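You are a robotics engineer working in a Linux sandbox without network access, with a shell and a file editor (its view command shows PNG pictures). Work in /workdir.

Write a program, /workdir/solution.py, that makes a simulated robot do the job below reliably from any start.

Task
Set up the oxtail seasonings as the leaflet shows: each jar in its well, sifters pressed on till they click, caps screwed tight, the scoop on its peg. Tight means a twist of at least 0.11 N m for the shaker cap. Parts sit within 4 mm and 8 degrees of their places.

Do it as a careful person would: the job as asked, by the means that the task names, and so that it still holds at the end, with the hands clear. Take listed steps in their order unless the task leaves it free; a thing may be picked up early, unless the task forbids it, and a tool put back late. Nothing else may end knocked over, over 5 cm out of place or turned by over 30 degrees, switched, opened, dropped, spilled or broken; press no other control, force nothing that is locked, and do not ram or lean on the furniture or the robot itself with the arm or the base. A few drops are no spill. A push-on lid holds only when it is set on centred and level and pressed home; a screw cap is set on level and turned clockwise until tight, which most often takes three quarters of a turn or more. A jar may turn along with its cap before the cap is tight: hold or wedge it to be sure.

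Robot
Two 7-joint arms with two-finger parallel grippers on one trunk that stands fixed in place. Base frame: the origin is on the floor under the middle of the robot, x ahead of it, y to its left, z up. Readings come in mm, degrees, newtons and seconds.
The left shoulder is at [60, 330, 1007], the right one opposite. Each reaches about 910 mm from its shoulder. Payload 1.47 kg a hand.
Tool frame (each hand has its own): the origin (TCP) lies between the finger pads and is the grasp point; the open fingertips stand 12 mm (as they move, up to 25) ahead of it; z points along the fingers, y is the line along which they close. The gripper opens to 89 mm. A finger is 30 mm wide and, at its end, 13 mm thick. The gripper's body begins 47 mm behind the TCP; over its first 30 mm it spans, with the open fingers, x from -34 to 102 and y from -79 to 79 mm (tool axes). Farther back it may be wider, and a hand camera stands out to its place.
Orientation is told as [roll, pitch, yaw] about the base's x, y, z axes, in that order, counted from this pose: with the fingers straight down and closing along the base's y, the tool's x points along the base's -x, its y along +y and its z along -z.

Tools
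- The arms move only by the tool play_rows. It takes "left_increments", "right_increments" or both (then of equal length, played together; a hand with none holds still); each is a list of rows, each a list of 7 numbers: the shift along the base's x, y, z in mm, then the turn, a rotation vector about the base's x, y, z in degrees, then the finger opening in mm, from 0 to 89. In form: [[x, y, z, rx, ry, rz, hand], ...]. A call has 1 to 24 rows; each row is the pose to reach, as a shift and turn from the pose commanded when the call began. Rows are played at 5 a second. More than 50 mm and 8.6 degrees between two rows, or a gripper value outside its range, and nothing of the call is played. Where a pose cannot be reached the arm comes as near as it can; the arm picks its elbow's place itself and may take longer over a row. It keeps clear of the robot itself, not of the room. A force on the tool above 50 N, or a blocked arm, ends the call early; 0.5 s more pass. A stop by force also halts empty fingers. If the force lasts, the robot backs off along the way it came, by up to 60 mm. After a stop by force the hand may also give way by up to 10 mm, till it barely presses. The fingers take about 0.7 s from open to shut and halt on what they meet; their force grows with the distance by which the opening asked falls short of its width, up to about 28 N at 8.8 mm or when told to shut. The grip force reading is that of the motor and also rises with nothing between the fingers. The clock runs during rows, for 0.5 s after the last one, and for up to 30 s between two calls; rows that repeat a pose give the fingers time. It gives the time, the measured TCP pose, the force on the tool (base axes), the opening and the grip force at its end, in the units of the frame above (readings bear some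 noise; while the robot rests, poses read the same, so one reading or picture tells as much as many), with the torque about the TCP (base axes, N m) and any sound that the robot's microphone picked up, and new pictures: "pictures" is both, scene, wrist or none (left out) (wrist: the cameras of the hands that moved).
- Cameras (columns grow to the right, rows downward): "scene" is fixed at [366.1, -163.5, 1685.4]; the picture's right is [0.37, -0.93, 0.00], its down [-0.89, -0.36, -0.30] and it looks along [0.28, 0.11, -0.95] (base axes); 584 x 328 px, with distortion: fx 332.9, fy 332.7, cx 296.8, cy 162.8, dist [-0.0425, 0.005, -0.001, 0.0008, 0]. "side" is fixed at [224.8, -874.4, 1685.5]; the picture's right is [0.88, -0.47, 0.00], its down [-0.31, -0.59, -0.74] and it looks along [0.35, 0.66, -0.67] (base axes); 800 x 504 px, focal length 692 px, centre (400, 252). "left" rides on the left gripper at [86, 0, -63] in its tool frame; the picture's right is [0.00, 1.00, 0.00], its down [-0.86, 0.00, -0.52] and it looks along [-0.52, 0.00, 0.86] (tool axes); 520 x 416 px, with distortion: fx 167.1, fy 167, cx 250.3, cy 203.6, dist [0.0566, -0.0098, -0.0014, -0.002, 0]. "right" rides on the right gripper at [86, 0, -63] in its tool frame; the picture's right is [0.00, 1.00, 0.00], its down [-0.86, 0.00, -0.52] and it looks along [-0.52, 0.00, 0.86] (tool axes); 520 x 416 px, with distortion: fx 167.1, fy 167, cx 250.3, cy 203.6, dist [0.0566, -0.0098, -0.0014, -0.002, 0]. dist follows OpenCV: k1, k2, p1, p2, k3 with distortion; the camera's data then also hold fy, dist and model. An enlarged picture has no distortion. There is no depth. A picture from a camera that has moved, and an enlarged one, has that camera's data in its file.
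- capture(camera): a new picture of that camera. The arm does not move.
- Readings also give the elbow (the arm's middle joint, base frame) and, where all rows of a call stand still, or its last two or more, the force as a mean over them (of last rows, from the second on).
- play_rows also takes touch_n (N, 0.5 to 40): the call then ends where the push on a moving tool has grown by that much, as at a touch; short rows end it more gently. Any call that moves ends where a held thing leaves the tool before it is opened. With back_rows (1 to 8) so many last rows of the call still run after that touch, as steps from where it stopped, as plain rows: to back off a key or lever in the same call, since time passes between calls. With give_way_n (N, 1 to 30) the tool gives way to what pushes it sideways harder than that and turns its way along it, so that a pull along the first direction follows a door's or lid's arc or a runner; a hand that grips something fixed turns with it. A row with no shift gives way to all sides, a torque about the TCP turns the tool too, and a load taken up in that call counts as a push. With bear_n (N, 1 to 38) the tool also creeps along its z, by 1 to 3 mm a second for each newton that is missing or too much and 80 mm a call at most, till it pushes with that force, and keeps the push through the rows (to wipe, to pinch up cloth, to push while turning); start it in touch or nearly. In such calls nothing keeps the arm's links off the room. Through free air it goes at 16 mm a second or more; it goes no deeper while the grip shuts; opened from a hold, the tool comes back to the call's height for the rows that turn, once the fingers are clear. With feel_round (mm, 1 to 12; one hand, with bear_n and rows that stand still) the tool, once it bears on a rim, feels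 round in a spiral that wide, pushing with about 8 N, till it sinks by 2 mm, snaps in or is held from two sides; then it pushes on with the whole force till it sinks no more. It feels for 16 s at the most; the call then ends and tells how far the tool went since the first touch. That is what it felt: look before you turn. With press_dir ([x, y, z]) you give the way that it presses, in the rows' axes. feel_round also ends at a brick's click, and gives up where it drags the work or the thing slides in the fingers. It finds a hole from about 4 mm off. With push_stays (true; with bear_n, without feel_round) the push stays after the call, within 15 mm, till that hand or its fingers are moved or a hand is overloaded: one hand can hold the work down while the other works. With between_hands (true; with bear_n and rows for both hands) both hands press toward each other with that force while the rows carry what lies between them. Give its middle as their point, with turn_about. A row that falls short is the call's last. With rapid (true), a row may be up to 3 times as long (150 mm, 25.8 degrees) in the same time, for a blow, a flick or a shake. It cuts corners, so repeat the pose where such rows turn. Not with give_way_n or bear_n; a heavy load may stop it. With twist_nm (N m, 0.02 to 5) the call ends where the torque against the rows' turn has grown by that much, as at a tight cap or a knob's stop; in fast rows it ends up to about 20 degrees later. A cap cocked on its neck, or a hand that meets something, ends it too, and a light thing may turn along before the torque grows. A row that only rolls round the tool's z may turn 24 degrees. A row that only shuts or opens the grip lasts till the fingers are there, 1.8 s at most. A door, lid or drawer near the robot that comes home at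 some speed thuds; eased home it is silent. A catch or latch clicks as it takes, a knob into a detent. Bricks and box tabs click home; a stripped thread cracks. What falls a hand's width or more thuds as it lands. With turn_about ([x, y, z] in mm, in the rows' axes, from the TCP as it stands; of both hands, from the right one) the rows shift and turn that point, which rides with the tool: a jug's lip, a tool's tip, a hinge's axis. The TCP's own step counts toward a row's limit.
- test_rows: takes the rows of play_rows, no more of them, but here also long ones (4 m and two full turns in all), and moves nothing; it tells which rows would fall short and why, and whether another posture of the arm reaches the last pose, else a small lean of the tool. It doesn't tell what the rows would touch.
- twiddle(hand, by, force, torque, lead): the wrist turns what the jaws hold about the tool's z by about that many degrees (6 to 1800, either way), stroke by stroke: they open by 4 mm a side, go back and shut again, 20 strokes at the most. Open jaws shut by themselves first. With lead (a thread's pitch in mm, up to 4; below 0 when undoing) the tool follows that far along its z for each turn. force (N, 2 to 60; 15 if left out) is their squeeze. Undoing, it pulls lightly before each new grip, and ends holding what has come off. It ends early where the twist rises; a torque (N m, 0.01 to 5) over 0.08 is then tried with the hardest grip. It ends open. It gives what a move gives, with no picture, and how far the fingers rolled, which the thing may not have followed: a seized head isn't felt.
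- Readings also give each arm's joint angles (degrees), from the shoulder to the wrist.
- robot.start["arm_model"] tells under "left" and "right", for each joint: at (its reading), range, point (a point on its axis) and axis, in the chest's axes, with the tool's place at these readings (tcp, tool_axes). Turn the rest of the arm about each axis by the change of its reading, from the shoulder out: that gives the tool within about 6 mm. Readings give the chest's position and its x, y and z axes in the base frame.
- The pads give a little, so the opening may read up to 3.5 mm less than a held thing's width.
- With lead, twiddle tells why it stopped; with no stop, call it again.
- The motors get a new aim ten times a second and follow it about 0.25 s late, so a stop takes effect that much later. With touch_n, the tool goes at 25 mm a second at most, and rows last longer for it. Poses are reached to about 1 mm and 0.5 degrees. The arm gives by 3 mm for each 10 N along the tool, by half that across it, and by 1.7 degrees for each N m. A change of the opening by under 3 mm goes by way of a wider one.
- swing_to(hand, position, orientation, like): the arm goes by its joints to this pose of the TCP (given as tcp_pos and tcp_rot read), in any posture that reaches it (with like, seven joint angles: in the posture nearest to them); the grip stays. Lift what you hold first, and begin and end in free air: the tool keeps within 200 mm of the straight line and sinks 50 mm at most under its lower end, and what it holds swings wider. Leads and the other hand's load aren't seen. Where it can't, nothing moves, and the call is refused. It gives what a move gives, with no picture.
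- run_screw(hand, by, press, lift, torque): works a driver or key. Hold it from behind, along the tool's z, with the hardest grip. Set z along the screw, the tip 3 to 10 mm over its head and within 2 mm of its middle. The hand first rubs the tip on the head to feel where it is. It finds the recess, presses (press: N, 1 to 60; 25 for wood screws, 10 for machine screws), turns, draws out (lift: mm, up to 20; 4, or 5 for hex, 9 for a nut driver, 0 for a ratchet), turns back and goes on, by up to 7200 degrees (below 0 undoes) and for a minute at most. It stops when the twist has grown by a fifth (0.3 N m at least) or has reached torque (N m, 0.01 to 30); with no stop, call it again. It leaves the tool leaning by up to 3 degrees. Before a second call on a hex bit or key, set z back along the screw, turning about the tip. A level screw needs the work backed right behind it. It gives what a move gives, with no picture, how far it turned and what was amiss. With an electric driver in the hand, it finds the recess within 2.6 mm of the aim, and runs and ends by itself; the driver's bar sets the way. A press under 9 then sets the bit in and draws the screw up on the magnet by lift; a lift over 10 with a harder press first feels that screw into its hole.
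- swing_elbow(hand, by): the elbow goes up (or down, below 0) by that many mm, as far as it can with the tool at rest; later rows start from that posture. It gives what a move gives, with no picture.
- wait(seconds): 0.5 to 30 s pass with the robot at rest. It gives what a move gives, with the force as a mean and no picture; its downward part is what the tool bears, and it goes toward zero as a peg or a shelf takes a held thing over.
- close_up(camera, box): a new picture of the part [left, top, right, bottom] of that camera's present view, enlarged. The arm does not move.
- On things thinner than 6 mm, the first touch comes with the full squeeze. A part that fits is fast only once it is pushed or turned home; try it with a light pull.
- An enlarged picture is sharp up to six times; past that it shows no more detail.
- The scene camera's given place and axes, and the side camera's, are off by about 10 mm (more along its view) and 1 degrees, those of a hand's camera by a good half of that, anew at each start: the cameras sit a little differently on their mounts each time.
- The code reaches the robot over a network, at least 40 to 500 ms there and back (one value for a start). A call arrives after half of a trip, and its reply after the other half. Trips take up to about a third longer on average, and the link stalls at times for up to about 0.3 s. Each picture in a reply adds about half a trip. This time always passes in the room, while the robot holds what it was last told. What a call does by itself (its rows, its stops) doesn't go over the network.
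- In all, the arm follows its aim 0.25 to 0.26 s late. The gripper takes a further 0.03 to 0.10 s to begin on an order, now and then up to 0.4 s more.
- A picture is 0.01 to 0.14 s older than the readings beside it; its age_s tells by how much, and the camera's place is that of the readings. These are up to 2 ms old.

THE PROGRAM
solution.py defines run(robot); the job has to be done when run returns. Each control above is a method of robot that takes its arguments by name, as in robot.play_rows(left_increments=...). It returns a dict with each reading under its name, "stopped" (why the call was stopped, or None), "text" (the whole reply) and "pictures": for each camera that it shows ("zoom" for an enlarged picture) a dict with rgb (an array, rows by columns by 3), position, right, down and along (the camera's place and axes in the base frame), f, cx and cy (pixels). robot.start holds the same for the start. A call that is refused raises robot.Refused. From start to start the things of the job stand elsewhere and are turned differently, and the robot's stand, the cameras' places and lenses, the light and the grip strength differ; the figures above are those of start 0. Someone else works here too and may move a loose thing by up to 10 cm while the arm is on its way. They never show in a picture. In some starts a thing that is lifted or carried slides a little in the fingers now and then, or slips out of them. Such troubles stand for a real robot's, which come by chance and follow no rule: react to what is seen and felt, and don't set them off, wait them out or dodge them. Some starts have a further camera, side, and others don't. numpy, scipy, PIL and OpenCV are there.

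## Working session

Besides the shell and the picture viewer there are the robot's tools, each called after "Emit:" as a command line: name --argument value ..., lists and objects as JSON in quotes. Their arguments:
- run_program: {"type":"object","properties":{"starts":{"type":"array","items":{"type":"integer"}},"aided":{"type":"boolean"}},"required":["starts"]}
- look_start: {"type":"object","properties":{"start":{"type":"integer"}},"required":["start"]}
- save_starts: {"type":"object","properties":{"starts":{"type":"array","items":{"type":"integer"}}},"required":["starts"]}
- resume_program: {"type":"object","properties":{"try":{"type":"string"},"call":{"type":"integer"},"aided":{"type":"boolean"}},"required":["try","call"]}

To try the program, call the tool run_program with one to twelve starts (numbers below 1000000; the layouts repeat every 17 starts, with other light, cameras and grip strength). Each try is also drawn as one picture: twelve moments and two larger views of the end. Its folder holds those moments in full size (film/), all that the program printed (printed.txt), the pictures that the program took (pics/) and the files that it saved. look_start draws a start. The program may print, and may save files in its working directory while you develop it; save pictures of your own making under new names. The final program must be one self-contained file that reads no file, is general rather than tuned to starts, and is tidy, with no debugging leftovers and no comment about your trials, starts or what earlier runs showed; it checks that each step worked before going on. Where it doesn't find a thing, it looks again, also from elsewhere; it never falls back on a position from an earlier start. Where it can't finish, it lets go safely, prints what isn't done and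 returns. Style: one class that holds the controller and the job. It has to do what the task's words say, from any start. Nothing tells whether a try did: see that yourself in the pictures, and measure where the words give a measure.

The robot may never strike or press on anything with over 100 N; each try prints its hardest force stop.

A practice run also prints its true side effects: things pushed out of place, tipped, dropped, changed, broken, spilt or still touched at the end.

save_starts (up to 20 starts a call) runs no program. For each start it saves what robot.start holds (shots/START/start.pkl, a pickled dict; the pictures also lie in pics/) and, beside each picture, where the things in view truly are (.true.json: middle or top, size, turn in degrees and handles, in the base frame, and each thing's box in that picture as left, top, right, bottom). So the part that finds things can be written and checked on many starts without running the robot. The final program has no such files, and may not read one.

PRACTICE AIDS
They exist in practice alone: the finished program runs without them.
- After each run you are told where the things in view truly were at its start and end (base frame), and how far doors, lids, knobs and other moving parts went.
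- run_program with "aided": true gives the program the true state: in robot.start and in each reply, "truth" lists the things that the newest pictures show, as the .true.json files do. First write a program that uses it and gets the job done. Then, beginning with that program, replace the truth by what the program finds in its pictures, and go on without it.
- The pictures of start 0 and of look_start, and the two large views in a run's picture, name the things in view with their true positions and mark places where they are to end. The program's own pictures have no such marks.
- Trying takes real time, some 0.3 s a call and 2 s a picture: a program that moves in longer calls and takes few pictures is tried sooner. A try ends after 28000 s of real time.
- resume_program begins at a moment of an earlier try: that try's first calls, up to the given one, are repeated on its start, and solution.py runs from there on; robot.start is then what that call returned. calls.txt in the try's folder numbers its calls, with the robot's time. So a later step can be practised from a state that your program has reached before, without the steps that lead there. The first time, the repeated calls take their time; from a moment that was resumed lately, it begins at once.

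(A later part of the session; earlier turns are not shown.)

```bash
cd /workdir; ls; wc -l src/*.py; cat dev/build.sh; cat dev/force.py; cat dev/drop3.py; cat dev/aid.py
```

```text
__pycache__
dev
pics
runs
shots
solution.py
src
start0
tmp
   63 src/a_geom.py
  111 src/b_models.py
  307 src/c_edges.py
  146 src/d_detect.py
   84 src/e_plan.py
  187 src/f_room.py
  949 src/z_job.py
 1847 total
#!/bin/bash
cd /workdir; cat src/*.py > solution.py; for f in "$@"; do cat $f >> solution.py; done; python3 -m py_compile solution.py

_make = makeshift_grips
class Force(Topple):
    """Practice only: tries pushes on things that need none, and only leaning grips on lying jars."""
    pushed = False
    def best_push(self, name):
        out = super().best_push(name)
        log('PUSH', name, r1(carry(self.things[name], MIDDLE[KINDS[name]] * Z)), out and (out[0], r1(tool_angles(out[1])), r1((out[2] - out[1])[:2, 3])))
        return out
    def clear_the_way(self):
        if abs(self.things['rack'][1, 3] - 160) > 20:
            self.push_clear('scoop'); self.push_clear(random.choice(('red', 'first sifter'))); self.survey()
        return super().clear_the_way()
    def put_aside(self, name):
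        global makeshift_grips
        if abs(self.things['rack'][1, 3] - 160) > 20:
            if not self.pushed and KINDS[name] == 'jar':
                self.pushed = True
                if self.push_clear(name): return True
            makeshift_grips = lambda kind, pitch, tilt: [(c, g) for c, g in _make(kind, pitch, tilt) if kind != 'jar' or tilt < 30 or 0.25 < min(abs(g[0, 1]), abs(g[1, 1]))]
        return super().put_aside(name)
def run(robot):
    try: Force(Spy(robot)).run()
    finally: save()
CUT[:] = 420, 1200


import random
class Topple(Aid):
    """Practice only: tips each jar over once on its way, lets the real program recover, and ends after the jars."""
    chosen = None
    def hover(self, hand, place, height):
        if self.chosen is None:
            random.seed(int(abs(self.things['rack'][1, 3]) * 1000) + SEED)
            self.chosen = set(random.sample(list(WELLS), COUNT))
        if self.held in self.chosen and height > 8:
            self.chosen.discard(self.held)
            goal = within_reach(self.shoulder[hand], self.holding_at(shift(z=height + 22) @ place))
            path = self.open_route(hand, goal)
            k = random.randrange(len(path) // 4, len(path))
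            self.follow(hand, path[:k + 1])
            a = random.uniform(0, 6.28)
            self.slide(hand, shift(z=15) @ nudged(self.aim[hand], (0, 0, 0, 28 * np.cos(a), 28 * np.sin(a), 0)))
            log('DROP', self.held, 'from', np.round(carry(inverse(self.things['rack']), (self.tool(hand) @ self.in_hand)[:3, 3])).tolist())
            self.set_fingers(hand, OPEN)
            self.slide(hand, shift(z=70) @ self.aim[hand], trust=1.0)
            self.set_fingers(hand, 0)
            return self.still_holds(hand) and False
        return super().hover(hand, place, height)
    def put(self, name, jar=None):
        return KINDS[name] == 'jar' and super().put(name, jar)
    def clear_the_way(self):
        return list(WELLS)[::random.choice((1, -1))]
SEED, COUNT = 0, 2
def run(robot):
    try: Topple(Spy(robot)).run()
    finally: save()
CUT[:] = 380, 1000


import copy, pickle, time, traceback
STATES = {}
CUT = [800, 1900]
LOG = open('log.txt', 'w')
PICS = []
def log(*a):
    print(' '.join(map(str, a)).replace(', ', ','), file=LOG, flush=True)
def r1(v): return (np.round(np.asarray(v, float), 1) + 0.0).tolist()
TRUE = {'square curry jar': 'jar', 'square allspice jar': 'jar', 'sifter': 'sifter', 'shaker cap': 'cap', 'measuring scoop': 'scoop'}
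MID = {'jar': 50.3, 'sifter': 4.4, 'cap': 11.4, 'scoop': 9}
def off(truth, name, pose):
    """estimate minus truth"""
    if pose is None or not truth: return ''
    k = KINDS[name]; c = carry(pose, MID[k] * Z)
    T = [t for t in truth if TRUE.get(t['name']) == k]
    if not T: return 'no truth'
    t = min(T, key=lambda t: np.linalg.norm(c - t['centre']))
    return f"off{r1(c - t['centre'])} yaw{wrap(heading(pose[:3,0]) - t['yaw'], MODELS[k]['period'] or 1e-3):.0f} tilt{tilt_of(pose):.0f}/{t['tilt']}"
class Spy:
    def __init__(self, robot): self.r = robot; self.start = robot.start; self.Refused = robot.Refused; self.truth = robot.start.get('truth'); self.n = 0
    def __getattr__(self, k):
        def call(**a):
            try: out = getattr(self.r, k)(**a)
            except self.Refused as e: log('  ! REFUSED', k, e); raise
            if k == 'swing_to': log('  ! swing', a['hand'], out[a['hand'] + '_joint angles'], out['stopped'])
            if k == 'test_rows' and 'every row is in reach' not in out: log('  ! test', out['text'][:200].split('\n')[0])
            self.truth = out.get('truth'); self.n += 1
            if self.n > CUT[0] or out.get("time", 0) > CUT[1]: raise RuntimeError('practice cut off')
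            return out
        return call
def save(): pickle.dump(PICS, open('pics.pkl', 'wb')); pickle.dump(STATES, open('states.pkl', 'wb'))
def resumed(robot, number, state=None):
    spy = Spy(robot); now = robot.start
    spy.start = pickle.load(open(f'/workdir/shots/{number}/start.pkl', 'rb'))
    job = Aid(spy); job.now = now; job.aim = {h: job.tool(h) for h in SIDES}
    job.__dict__.update(state or {})
    return job
def true_of(truth, name, near):
    return min((t for t in truth if TRUE.get(t['name']) == KINDS[name]), key=lambda t: np.linalg.norm(near - np.array(t['centre'])))
_fit, _polish = fit_standing, polish
LAST = {}
def polish(*a, **k):
    out = _polish(*a, **k); LAST['pose'], LAST['share'] = out[0]; return out
_fallen, _held = fit_fallen, fit_held
def fit_held(*a):
    out = _held(*a); LAST['held'] = out[1]; return out
def fit_fallen(views, kind, *a):
    pose, share = _fallen(views, kind, *a)
    PICS[-1].update(fit=pose, name={'jar': 'curry', 'cap': 'red'}.get(kind, kind))
    log(f'  p{len(PICS) - 1} fallen', kind, f'{share:.2f}', r1(carry(pose, MIDDLE[kind] * Z)), f'tilt {tilt_of(pose):.0f}', off(PICS[-1]['truth'], PICS[-1]['name'].replace('sifter', 'first sifter'), pose))
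    return pose, share
def short(v):
    if isinstance(v, np.ndarray) and v.shape == (4, 4): return str(np.round(v[:3, 3]).astype(int).tolist())
    if isinstance(v, (str, int, float, bool, np.bool_, type(None))): return str(v)
    return '.'
def traced(name):
    def method(self, *a, **k):
        log(f'>{name}', *map(short, a), f"@{getattr(self.robot, 'n', 0)}")
        STATES[(name, getattr(self.robot, 'n', 0))] = copy.deepcopy(({k: v for k, v in self.__dict__.items() if k not in ('robot', 'now', 'lenses', 'gaps')}, a))
        STATES[(name, getattr(self.robot, 'n', 0))][0]['gaps'] = self.gaps
        out = getattr(super(Aid, self), name)(*a, **k)
        if (isinstance(out, (bool, np.bool_)) and not out) or name in ('calibrate_hand', 'screw_tight'): log(f'<{name}', short(out))
        return out
    return method
class Aid(Job):
    def play(self, hand, poses, trust=1.0, **options):
        ok = super().play(hand, poses, trust, **options)
        n = self.now; t = self.tool(hand); goal = poses[-1]
        err = np.r_[t[:3,3]-goal[:3,3], np.linalg.norm(turn_between(goal,t))]
        flag = not ok or n.get('heard') or options.keys() - {'touch_n'} or np.linalg.norm(err) > 6 or np.linalg.norm(n[hand + '_force']) > 4.5
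        log('  !' if flag else '  .', f"{n['time']:.0f}s #{self.robot.n} {hand[0]} n{len(poses)} {options or ''} at{r1(t[:3,3])} a{np.round(tool_angles(t)).astype(int).tolist()} e{r1(err)} F{r1(n.get(hand+'_mean force', n[hand+'_force']))} T{n[hand+'_torque']} w{n[hand+'_width']} j{np.round(n[hand+'_joint angles'][:3]).astype(int).tolist()}",
            (n['stopped'] or '').split('): ')[-1][:40], *[f'{k[-12:]}={v}' for k, v in n.items() if k not in self.robot.start and k not in ('stopped', 'text') and 'allow a turn' not in k and 'mean force' not in k and 'stopped' not in k and k != 'truth'])
        return ok
    def look(self, camera, centre=None, radius=0.0):
        v = super().look(camera, centre, radius)
        PICS.append(dict(camera=camera, things=dict(self.things), held=self.held, in_hand=self.in_hand, truth=self.robot.truth, time=self.now['time'], radius=radius,
                         pic=dict(jpg=cv2.imencode('.jpg', v['rgb'].clip(0, 255).astype(np.uint8), [1, 95, cv2.IMWRITE_JPEG_SAMPLING_FACTOR, cv2.IMWRITE_JPEG_SAMPLING_FACTOR_444])[1]), **{k: v[k] for k in v if k in ('pose', 'f', 'centre', 'tool', 'screens')}))
        return v
    def examine(self, camera, name, guess, *a):
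        pose = super().examine(camera, name, guess, *a)
        PICS[-1].update(name=name, guess=guess, args=a, fit=LAST['pose'], share=LAST['share'], ok=pose is not None)
        log(f'  p{len(PICS) - 1} examine', camera, name, f"{LAST['share']:.2f}", 'moved', r1((LAST['pose'] - guess)[:3, 3]), off(self.robot.truth, name, LAST['pose']), '' if pose is not None else 'REJECTED')
        return pose
    def meetings(self, giver):
        out = super().meetings(giver)
        log('  meetings', len(out), [(r1((p @ inverse(self.in_hand))[:3, 2]), r1((p @ g)[:3, 2]), round(twist(self.shoulder[giver], p @ inverse(self.in_hand))), round(twist(self.shoulder[OTHER[giver]], p @ g))) for p, g in out[:1]])
        return out
    def measure_held(self, hand):
        before = self.in_hand
        out = super().measure_held(hand); tool = PICS[-1]['tool']
        PICS[-1].update(name=self.held, fit=tool @ self.in_hand, guess=tool @ before)
        log(f'  p{len(PICS) - 1} held', out, f"{LAST['held']:.2f}", r1((self.in_hand - before)[:3, 3]), f'{np.linalg.norm(turn_between(before, self.in_hand)):.0f}', 'prior', off(self.robot.truth, self.held, tool @ before), 'now', off(self.robot.truth, self.held, tool @ self.in_hand))
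        return out
    def take(self, name, hand, grip, source):
        log('>take', name, hand, np.round(tool_angles(source @ grip)).tolist(), r1(grip[:3, 3]), f'@{self.robot.n}')
        out = super().take(name, hand, grip, source)
        if not out: log('<take False')
        return out
    def calibrate_hand(self, hand):
        out = super().calibrate_hand(hand); c = self.correction[hand]
        log('calibrated', hand, r1(c[:3, 3]), np.round(turn_between(np.eye(4), c), 2).tolist(), None if out is None else (r1(out[:3, 3]), round(heading(out[:3, 0]), 2)))
        return out
for _n in ('push_clear', 'hand_over', 'inspect', 'grasp', 'put', 'put_aside', 'survey', 'screw_tight', 'confirm', 'feel_in', 'seat', 'set_down', 'press_on', 'hover', 'seat_cap', 'seat_jar', 'seat_sifter', 'seat_scoop'): setattr(Aid, _n, traced(_n))
def run(robot):
    try: Aid(Spy(robot)).run()
    finally: save()
```

```bash
cd /workdir; sed -n 1,420p src/z_job.py
```

```text
# ---------------------------------------------------------------- the job

KINDS = {'rack': 'rack', 'curry': 'jar', 'allspice': 'jar', 'first sifter': 'sifter', 'second sifter': 'sifter',
         'red': 'cap', 'green': 'cap', 'scoop': 'scoop'}
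LOOK_OF = {name: name.split()[-1] for name in KINDS}
SEARCH_ORDER = ('red', 'green', 'curry', 'first sifter', 'second sifter', 'scoop', 'allspice')
CAP_OF = {'curry': 'red', 'allspice': 'green'}
STEPS = {'jar': 'the {} jar in its well', 'sifter': 'the sifter clicked on the {} jar',
         'cap': 'the cap tight on the {} jar', 'scoop': 'the scoop on its peg'}
SIFTER_SEAT, CAP_LOOSE, CAP_TIGHT = 94.8, 87.7, 83.8
# How far above its place a thing first meets what it goes into or onto.
ENTRY = {'jar': 28.5, 'sifter': 6.5, 'cap': 16.5, 'scoop': 17.0}
SCOOP_PLACE = upright((PEG[0], PEG[1] + HOLE_X, PLATE_TOP), -90)
LEAFLET_LEAN = 25.0
TABLE_MIDDLE = np.array([690.0, 0.0, 740.0])
TALLEST = JAR_HEIGHT + 20
GAPE = 16.0
HOOK_TILT = 15.0
DOWN = [0, 0, -1]
MEETING = (585, 0, 950)
ELBOW_UP = (-33, -33, 0, 125, 0, 87)


class Job:
    def __init__(self, robot):
        self.robot = robot
        self.now = robot.start
        self.shoulder = {hand: np.array(robot.start['arm_model'][hand]['point'][0]) + robot.start['chest position']
                         for hand in SIDES}
        self.opening = {hand: OPEN for hand in SIDES}
        self.bias = {camera: np.eye(4) for camera in robot.start['pictures']}
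        self.aim = {hand: self.tool(hand) for hand in SIDES}
        self.lenses = robot.start['pictures']
        self.mount = {hand: inverse(self.tool(hand)) @ camera_pose(self.lenses[hand]) for hand in SIDES}
        self.correction = {camera: np.eye(4) for camera in self.lenses}
        self.gains = {camera: np.ones(3, np.float32) for camera in self.lenses}
        self.table = TABLE_MIDDLE[2]
        self.things = {}
        self.placed = set()
        self.upset = set()
        self.leaflet = None
        self.gaps = np.full((len(MAP_X), len(MAP_Y)), 100.0)
        self.held = None
        self.in_hand = np.eye(4)
        self.sounds = ''
        self.turned = dict.fromkeys(CAP_OF.values(), 0.0)
        self.undone = [STEPS[kind].format(jar) for kind in ('jar', 'sifter', 'cap') for jar in WELLS]
        self.undone.append(STEPS['scoop'])

    # ------------------------------------------------------------ moving

    def tool(self, hand):
        pose = frame(self.now[hand + '_tcp_pos'])
        pose[:3, :3] = Rotation.from_euler('xyz', self.now[hand + '_tcp_rot'], degrees=True).as_matrix()
        return self.bias[hand] @ pose @ FINGERS_DOWN

    def rows(self, hand, poses):
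        aim, turn, rows = self.aim[hand], np.zeros(3), []
        for pose in poses:
            short = turn_between(aim, pose)
            turn = min((short, short - 360 * unit(short)), key=lambda way: np.linalg.norm(way - turn))
            rows.append([float(v) for v in (*(pose[:3, 3] - aim[:3, 3]), *turn, self.opening[hand])])
        return {hand + '_increments': rows}

    def play(self, hand, poses, trust=1.0, **options):
        """Plays poses as rows; False if stopped. Trust is how far the measured pose replaces the one aimed at."""
        self.now = self.robot.play_rows(**self.rows(hand, poses), **options)
        self.sounds += str(self.now.get('heard', ''))
        self.aim[hand] = blend(poses[-1], self.tool(hand), 1.0 if self.now['stopped'] else trust)
        return not self.now['stopped']

    def follow(self, hand, poses, trust=1.0, **options):
        for first in range(0, len(poses), 20):
            part = poses[first:first + 20]
            last = first + 20 >= len(poses)
            if not self.play(hand, part + part[-1:] * (2 * last), trust * last, **options):
                return False
        return True

    def slide(self, hand, goal, stride=15.0, trust=0.8, **options):
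        return self.follow(hand, steps(self.aim[hand], goal, stride), trust, **options)

    def set_fingers(self, hand, opening):
        self.opening[hand] = float(opening)
        self.play(hand, [self.aim[hand]] * 3, 0.0)

    def clicked(self):
        return 'snap' in self.sounds

    def closed_on(self, hand, width, askew=0.0):
        return -4.5 < self.now[hand + '_width'] - width < 3.5 + 0.6 * width * np.radians(askew)

    def held_width(self):
        return width_at(KINDS[self.held], inverse(self.in_hand))

    def front(self):
        """How near to the robot a thing may lie and still be well on the table."""
        return self.things['rack'][0, 3] - 178

    def obstacles(self, *without):
        found = [(pose, LUMPS[KINDS[name]]) for name, pose in self.things.items() if name not in without]
        if self.leaflet is not None:
            found.append((self.leaflet @ frame(rotvec=(0, LEAFLET_LEAN, 0)), LUMPS['leaflet']))
        return found

    def spin_to(self, hand, goal):
        """The spin that brings the hand to the goal's heading without passing the last joint's stop."""
        start, shoulder = self.aim[hand], self.shoulder[hand]
        rough = (SIDES[hand] * (twist(shoulder, goal) - self.now[hand + '_joint angles'][6] - 180)
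                 + wrap(heading(goal[:3, 3] - shoulder) - heading(start[:3, 3] - shoulder)))
        return rough + wrap(tool_angles(goal)[0] - tool_angles(start)[0] - rough)

    def route(self, hand, goal):
        """The lowest way to the goal that keeps clear; an empty hand crosses above all that may have been moved."""
        start, spin = self.aim[hand], self.spin_to(hand, goal)
        lowest = max(start[2, 3], goal[2, 3])
        loaded = self.held and not self.opening[hand]
        if loaded:
            load = carry(self.in_hand, lump_skin(LUMPS[KINDS[self.held]]))
            points = np.concatenate([hand_skin(self.held_width()), load])
        else:
            points, lowest = hand_skin(self.opening[hand]), max(lowest, self.table + TALLEST + 30)
        obstacles = self.obstacles(self.held)
        ends = [(pose[:3, 3], clearance(carry(pose, points), obstacles)) for pose in (start, goal)]

        def sag(pose):
            body, drop = carry(pose, points), 0
            if at_cells(self.gaps, body[body[:, 2] < body[:, 2].min() + 40]).min() > 10:
                while body[:, 2].min() - drop > self.table + 32 and clearance(body - (drop + 10) * Z, obstacles) > 25:
                    drop += 10
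            return drop

        best = (-np.inf, None)
        detours = itertools.product((0, 25, 50, 80, 120, 170), (0, 60, 130, 190) if loaded else (0, 60, 130))
        for rise, back in sorted(detours, key=lambda detour: (5 if loaded else 1) * detour[0] + detour[1]):
            path = arch(self.shoulder[hand], start, goal, spin, lowest + rise, back,
                        *((25.0, sag, self.front() + 45) if loaded else (35.0,)))
            spare = np.inf
            for pose in (pose for a, b in zip([start] + path, path) for pose in steps(a, b, 12.0)):
                wanted = min(20.0, *(room - 3 + 0.25 * np.linalg.norm(pose[:3, 3] - end) for end, room in ends))
                spare = min(spare, clearance(carry(pose, points), obstacles) - wanted,
                            wrist_room(self.shoulder[hand], pose, obstacles))
                if spare < best[0]:
                    break
            if spare >= 0:
                return path
            best = max(best, (spare, path), key=lambda item: item[0])
        return best[1]

    def arrived(self, hand, goal):
        return distance(self.tool(hand), goal) < 12 and np.linalg.norm(turn_between(self.tool(hand), goal)) < 5

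    def open_route(self, hand, goal):
        """The way to the goal, or None if the arm cannot follow it from its present posture."""
        path = self.route(hand, goal)
        stride = max(3, len(path) // 24 + 1)
        test = self.robot.test_rows(**self.rows(hand, path[::-stride][::-1]))
        return None if hand + ' hand would fall short' in test else path

    def travel(self, hand, goal):
        """Goes to the goal through free air; False if the hand did not get there."""
        path = self.open_route(hand, goal)
        if path is None:
            self.park(hand)
            path = self.open_route(hand, goal)
        return path is not None and self.follow(hand, path) and self.arrived(hand, goal)

    def swivel(self, hand):
        return abs(self.now[hand + '_joint angles'][2])

    def park(self, *hands):
        """Takes hands out of the way and brings their elbows back up."""
        for hand in hands:
            position, spin = (320, 500 * SIDES[hand], 1060), 60 * SIDES[hand]
            goal = tool_pose(position, spin)
            if not self.arrived(hand, goal):
                path = self.open_route(hand, goal) or self.route(hand, tool_pose(
                    (min(self.aim[hand][0, 3], 600), self.aim[hand][1, 3], 1060), *tool_angles(self.aim[hand])))
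                self.follow(hand, path)
            if self.swivel(hand) > 40 or not self.arrived(hand, goal):
                posture = (*ELBOW_UP, twist(self.shoulder[hand], goal) - 180)
                with contextlib.suppress(self.robot.Refused):
                    self.now = self.robot.swing_to(hand=hand, position=position, orientation=(0, 0, spin), like=posture)
                    self.aim[hand] = self.tool(hand)

    def call_up(self, hand):
        """Readies one hand for work and keeps the other out of its way."""
        self.park(*(other for other in SIDES if other != hand or self.swivel(hand) > 60))

    def back_off(self, hand):
        self.slide(hand, self.aim[hand] @ shift(z=-60), trust=1.0)

    # ------------------------------------------------------------ seeing

    def eye(self, camera):
        told = self.tool(camera) @ self.mount[camera] if camera in SIDES else camera_pose(self.lenses[camera])
        return told @ self.correction[camera]

    def look(self, camera, centre=None, radius=0.0):
        """A new view from a camera; enlarged to a ball in the room if one is given."""
        if centre is None:
            picture = self.robot.capture(camera=camera)['pictures'][camera]
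        else:
            part = picture_part(self.lenses[camera], carry(inverse(self.eye(camera)), centre), radius)
            picture = self.robot.close_up(camera=camera, box=part)['pictures']['zoom']
        told = self.bias[camera] @ camera_pose(picture)
        view = make_view(picture, told @ self.correction[camera], gains=self.gains[camera])
        if camera in SIDES:
            view['tool'] = told @ inverse(self.mount[camera])
            view['screens'].append((view['tool'], finger_boxes(self.now[camera + '_width'])))
        return view

    def look_at(self, camera, name, pose, margin):
        """An enlarged view of a thing, in which the other things count as screens."""
        boxes = np.array(bounds(LUMPS[KINDS[name]]))
        low, high = boxes[:, 0].min(0), boxes[:, 1].max(0)
        view = self.look(camera, carry(pose, (low + high) / 2), (high - low).max() / 2 + margin)
        view['screens'] += [(other, [box(*part) for part in bounds(LUMPS[KINDS[key]], -1.0)])
                            for key, other in self.things.items()
                            if key != name and KINDS[key] in ('rack', 'jar')
                            and (key == 'rack' or np.linalg.norm(other[:2, 3] - pose[:2, 3]) > 30)
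                            and not (key == 'rack' and pose[2, 3] > self.table + 3)]
        return view

    def examine(self, camera, name, guess, reach, swing, lift=1e-3):
        """The pose of a thing that lies near a guess, or None."""
        view = self.look_at(camera, name, guess, reach + 8)
        pose, share = fit_standing(view, KINDS[name], guess, reach, swing, lift)
        # A jar shows few of its edges from straight above, while clutter meets many of them by chance.
        enough = ENOUGH_EDGES + (0 if KINDS[name] != 'jar' else -0.08 if name in self.things else 0.1)
        return pose if share > enough and has_hue(view, LOOK_OF[name], pose) else None

    def inspect(self, name, eye, point):
        """The pose of a thing that lies any way up and at any height on the line from an eye to a point, or None."""
        kind, hand = KINDS[name], 'left' if point[1] > 0 else 'right'
        top = 116 if np.linalg.norm(point[:2] - self.things['rack'][:2, 3]) < 150 else 56
        lowest, step, reach = {'jar': (22, 6.0, 42), 'scoop': (4, 4.0, 12)}.get(kind, (4, 4.0, 8))
        ray = point + np.outer(self.table + np.arange(lowest, top, step) - point[2], (eye - point) / (eye - point)[2])
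        self.call_up(hand)
        self.opening[hand] = OPEN
        views = []
        for turn, pitch in ((70, 0), (160, -10), (250, 0)):
            self.travel(hand, self.lookout(hand, ray.mean(0), turn, pitch, 170 - top / 4))
            views.append(self.look(hand, ray.mean(0), top / 2 + (40 if reach == 8 else 85)))
            views[-1]['screens'] += [(self.things[jar], bounds(LUMPS['jar'], -3.0)[:1])
                                     for jar in WELLS if jar in self.things]
        middles = (ray[:, None] + grid(step, reach, reach, 0)).reshape(-1, 3)
        pose, share = fit_fallen(views, kind, middles, step, self.table)
        new = all(distance(pose, other) > 20 for key, other in self.things.items() if KINDS[key] == kind)
        coloured = sum(has_hue(view, LOOK_OF[name], pose) for view in views) > 1
        return pose if share > ENOUGH_EDGES + 0.1 and coloured and new else None

    def lookout(self, hand, centre, turn, pitch, away):
        """A hand pose above everything from which its camera sees the centre."""
        shoulder = self.shoulder[hand]
        pose = tool_pose(centre, heading(centre - shoulder) + SIDES[hand] * turn, pitch) @ shift(-10, 0, -away)
        pose = within_reach(shoulder, pose)
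        while clearance(carry(pose, hand_skin(OPEN)), self.obstacles()) < 35 and pose[0, 3] > 400:
            pose = shift(-15, 0, 5) @ pose
        return pose

    def calibrate_hand(self, hand):
        """Finds how a hand's camera really sits from views of the rack; gives the rack's pose, or None."""
        model, views, seen = MODELS['rack'], [], []
        self.opening[hand] = OPEN
        for turn, pitch, away in ((40, 25, 190), (95, 0, 150), (190, -32, 170), (255, -5, 210), (150, -8, 150)):
            rack = seen[-1] if seen else self.things['rack']
            self.travel(hand, self.lookout(hand, carry(self.things['rack'], 20 * Z), turn, pitch, away))
            view = self.look(hand, carry(rack, 20 * Z), 120)
            seeds = search(view, model, [upright(rack[:3, 3], heading(rack[:3, 0]))], grid(3.0, 39, 39, 15), 2.2)
            pose, share = polish([view], model, seeds, (5, 5, 5, 1, 1, 2))[0]
            if share > ENOUGH_EDGES:
                views.append(view)
                seen.append(pose)
        if len(views) < 3:
            return None

        def arrange(values):
            return [(dict(view, pose=view['pose'] @ frame(values[:3], values[3:6])), upright(values[6:9], values[9]))
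                    for view in views]

        def mismatch(values):
            corners = np.array(list(itertools.product((-60, 60), (-80, 80), [20])))
            return np.concatenate([(carry(moved['pose'] @ inverse(view['pose']) @ pose, corners)
                                    - carry(rack, corners)).ravel()
                                   for view, pose, (moved, rack) in zip(views, seen, arrange(values))]
                                  + [(values - start) / spread])

        start = np.r_[np.zeros(6), seen[0][:2, 3], self.table, heading(seen[0][:3, 0])]
        spread = np.array([8, 8, 8, 1, 1, 1, 30, 30, 5, 3.0])
        values, shares = refine(model, arrange, least_squares(mismatch, start, loss='soft_l1').x, spread,
                                (2.0, 1.2, 0.8, 0.8))
        self.correction[hand] = self.correction[hand] @ frame(values[:3], values[3:6])
        self.gains[hand] *= colour_gains(views, seen[0])
        return upright(values[6:9], values[9]) if np.median(shares) > ENOUGH_EDGES else None

    def sight_rack(self, camera):
        """An enlarged view of the rack from a camera and the rack's pose in it; None if it does not show."""
        guesses = spot(self.look(camera), 'rack', self.table, lambda points: points[..., 0] > 850)
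        for guess in guesses + [pose for name, pose in self.things.items() if name == 'rack']:
            view = self.look(camera, carry(guess, 20 * Z), 140)
            seen, share = fit_standing(view, 'rack', guess, 18, 7.5, 20)
            if share > ENOUGH_EDGES:
                return view, seen
        return None

    def overlook(self, middle):
        """Brings one hand after the other to places from which it sees the table round a middle; yields it there."""
        for (hand, side), aside in itertools.product(SIDES.items(), (0, 220)):
            self.call_up(hand)
            self.opening[hand] = OPEN
            self.travel(hand, self.lookout(hand, middle + side * aside * Y, 160, -22, 260))
            yield hand

    def get_bearings(self):
        """Finds the rack and the leaflet, and corrects each camera's place by the rack."""
        self.park(*SIDES)
        overview = self.look('scene')
        self.leaflet = find_leaflet(overview, self.table)
        from_above = self.sight_rack('scene')
        sighting = from_above or next(filter(None, map(self.sight_rack, self.overlook(TABLE_MIDDLE))), None)
        if sighting is None:
            return False
        self.things['rack'] = upright((*sighting[1][:2, 3], self.table), heading(sighting[1][:3, 0]))
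        racks = {}
        for hand in list(SIDES) * 2:
            if hand not in racks:
                self.call_up(hand)
                rack = self.calibrate_hand(hand)
                if rack is not None:
                    self.things['rack'] = racks[hand] = rack
        self.park(*SIDES)
        if len(racks) < len(SIDES):
            return False
        rack = self.things['rack'] = blend(*racks.values(), 0.5)
        for hand in SIDES:
            self.bias[hand] = frame(rack[:3, 3] - racks[hand][:3, 3])
            self.aim[hand] = self.tool(hand)
        self.table = rack[2, 3]
        from_above = from_above or self.sight_rack('scene')
        if from_above:
            view, seen = from_above
            self.gains['scene'] *= colour_gains([view], seen)
            self.correction['scene'] = inverse(view['pose']) @ rack @ inverse(seen) @ view['pose']
        overview['pose'] = self.eye('scene')
        self.leaflet = find_leaflet(overview, self.table)
        return True

    def find(self, camera, inspected):
        """Looks over the table with a camera for the missing things.

        Those that may have fallen are inspected; inspected lists the places where that was in vain.
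        """
        overview = self.look(camera)
        eye = overview['pose'][:3, 3]

        def barred(points, name):
            mask = points[..., 0] < self.front()
            for other, pose in self.things.items():
                if LOOK_OF[name] not in self.upset or KINDS[other] == KINDS[name]:
                    mask |= hidden(eye, eye + (points - eye) * 1.6, pose, bounds(LUMPS[KINDS[other]], -2.0))
            if self.leaflet is not None:
                behind = carry(inverse(self.leaflet), points)
                mask |= (behind[..., 0] > 0) & (np.abs(behind[..., 1]) < 240)
            return mask

        for name in sorted(self.missing(), key=lambda name: LOOK_OF[name] in self.upset):
            look = LOOK_OF[name]
            guesses = spot(overview, look, self.table, functools.partial(barred, name=name))
            if look in self.upset:
                guesses = [guess for guess in guesses
                           if all(distance(guess, other) > 20 for key, other in inspected if key == look)][:2]
            for guess in guesses:
                if look in self.upset:
                    pose = self.inspect(name, eye, carry(guess, LOOKS[look][2] * Z))
                else:
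                    pose = self.examine(camera, name, guess, *((24, 45) if KINDS[name] == 'jar' else (12, 10)))
                if pose is not None:
                    self.things[name] = pose
                    break
                if look in self.upset:
                    inspected.append((look, guess))
        return overview

    def survey(self):
        """Finds all loose things anew; True if none is missing."""
        self.things = {name: pose for name, pose in self.things.items() if name == 'rack' or name in self.placed}
        for _ in range(3):
            self.park(*SIDES)
            inspected = []
            overview = self.find('scene', inspected)
            for hand in self.overlook(self.things['rack'][:3, 3]) if self.missing() else ():
                self.find(hand, inspected)
                if not self.missing():
                    break
            self.gaps = clutter_gaps(overview, self.table, self.obstacles())
            if not self.missing():
                return True
            self.upset |= {LOOK_OF[name] for name in self.missing()}
        return False

    def forget(self, name):
        """Notes that a thing has to be found anew and may lie any way up."""
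        self.things.pop(name, None)
        self.upset.add(LOOK_OF[name])

    def missing(self):
        return [name for name in SEARCH_ORDER if name not in self.things]

    def measure_held(self, hand):
        """Sees how the held thing lies in the fingers; False if it cannot be made out."""
        view = self.look_at(hand, self.held, self.tool(hand) @ self.in_hand, 16)
        in_hand, share = fit_held(view, KINDS[self.held], self.in_hand)
        if share > ENOUGH_EDGES:
            self.in_hand = in_hand
        return share > ENOUGH_EDGES

    # ------------------------------------------------------------ choosing a grip
```

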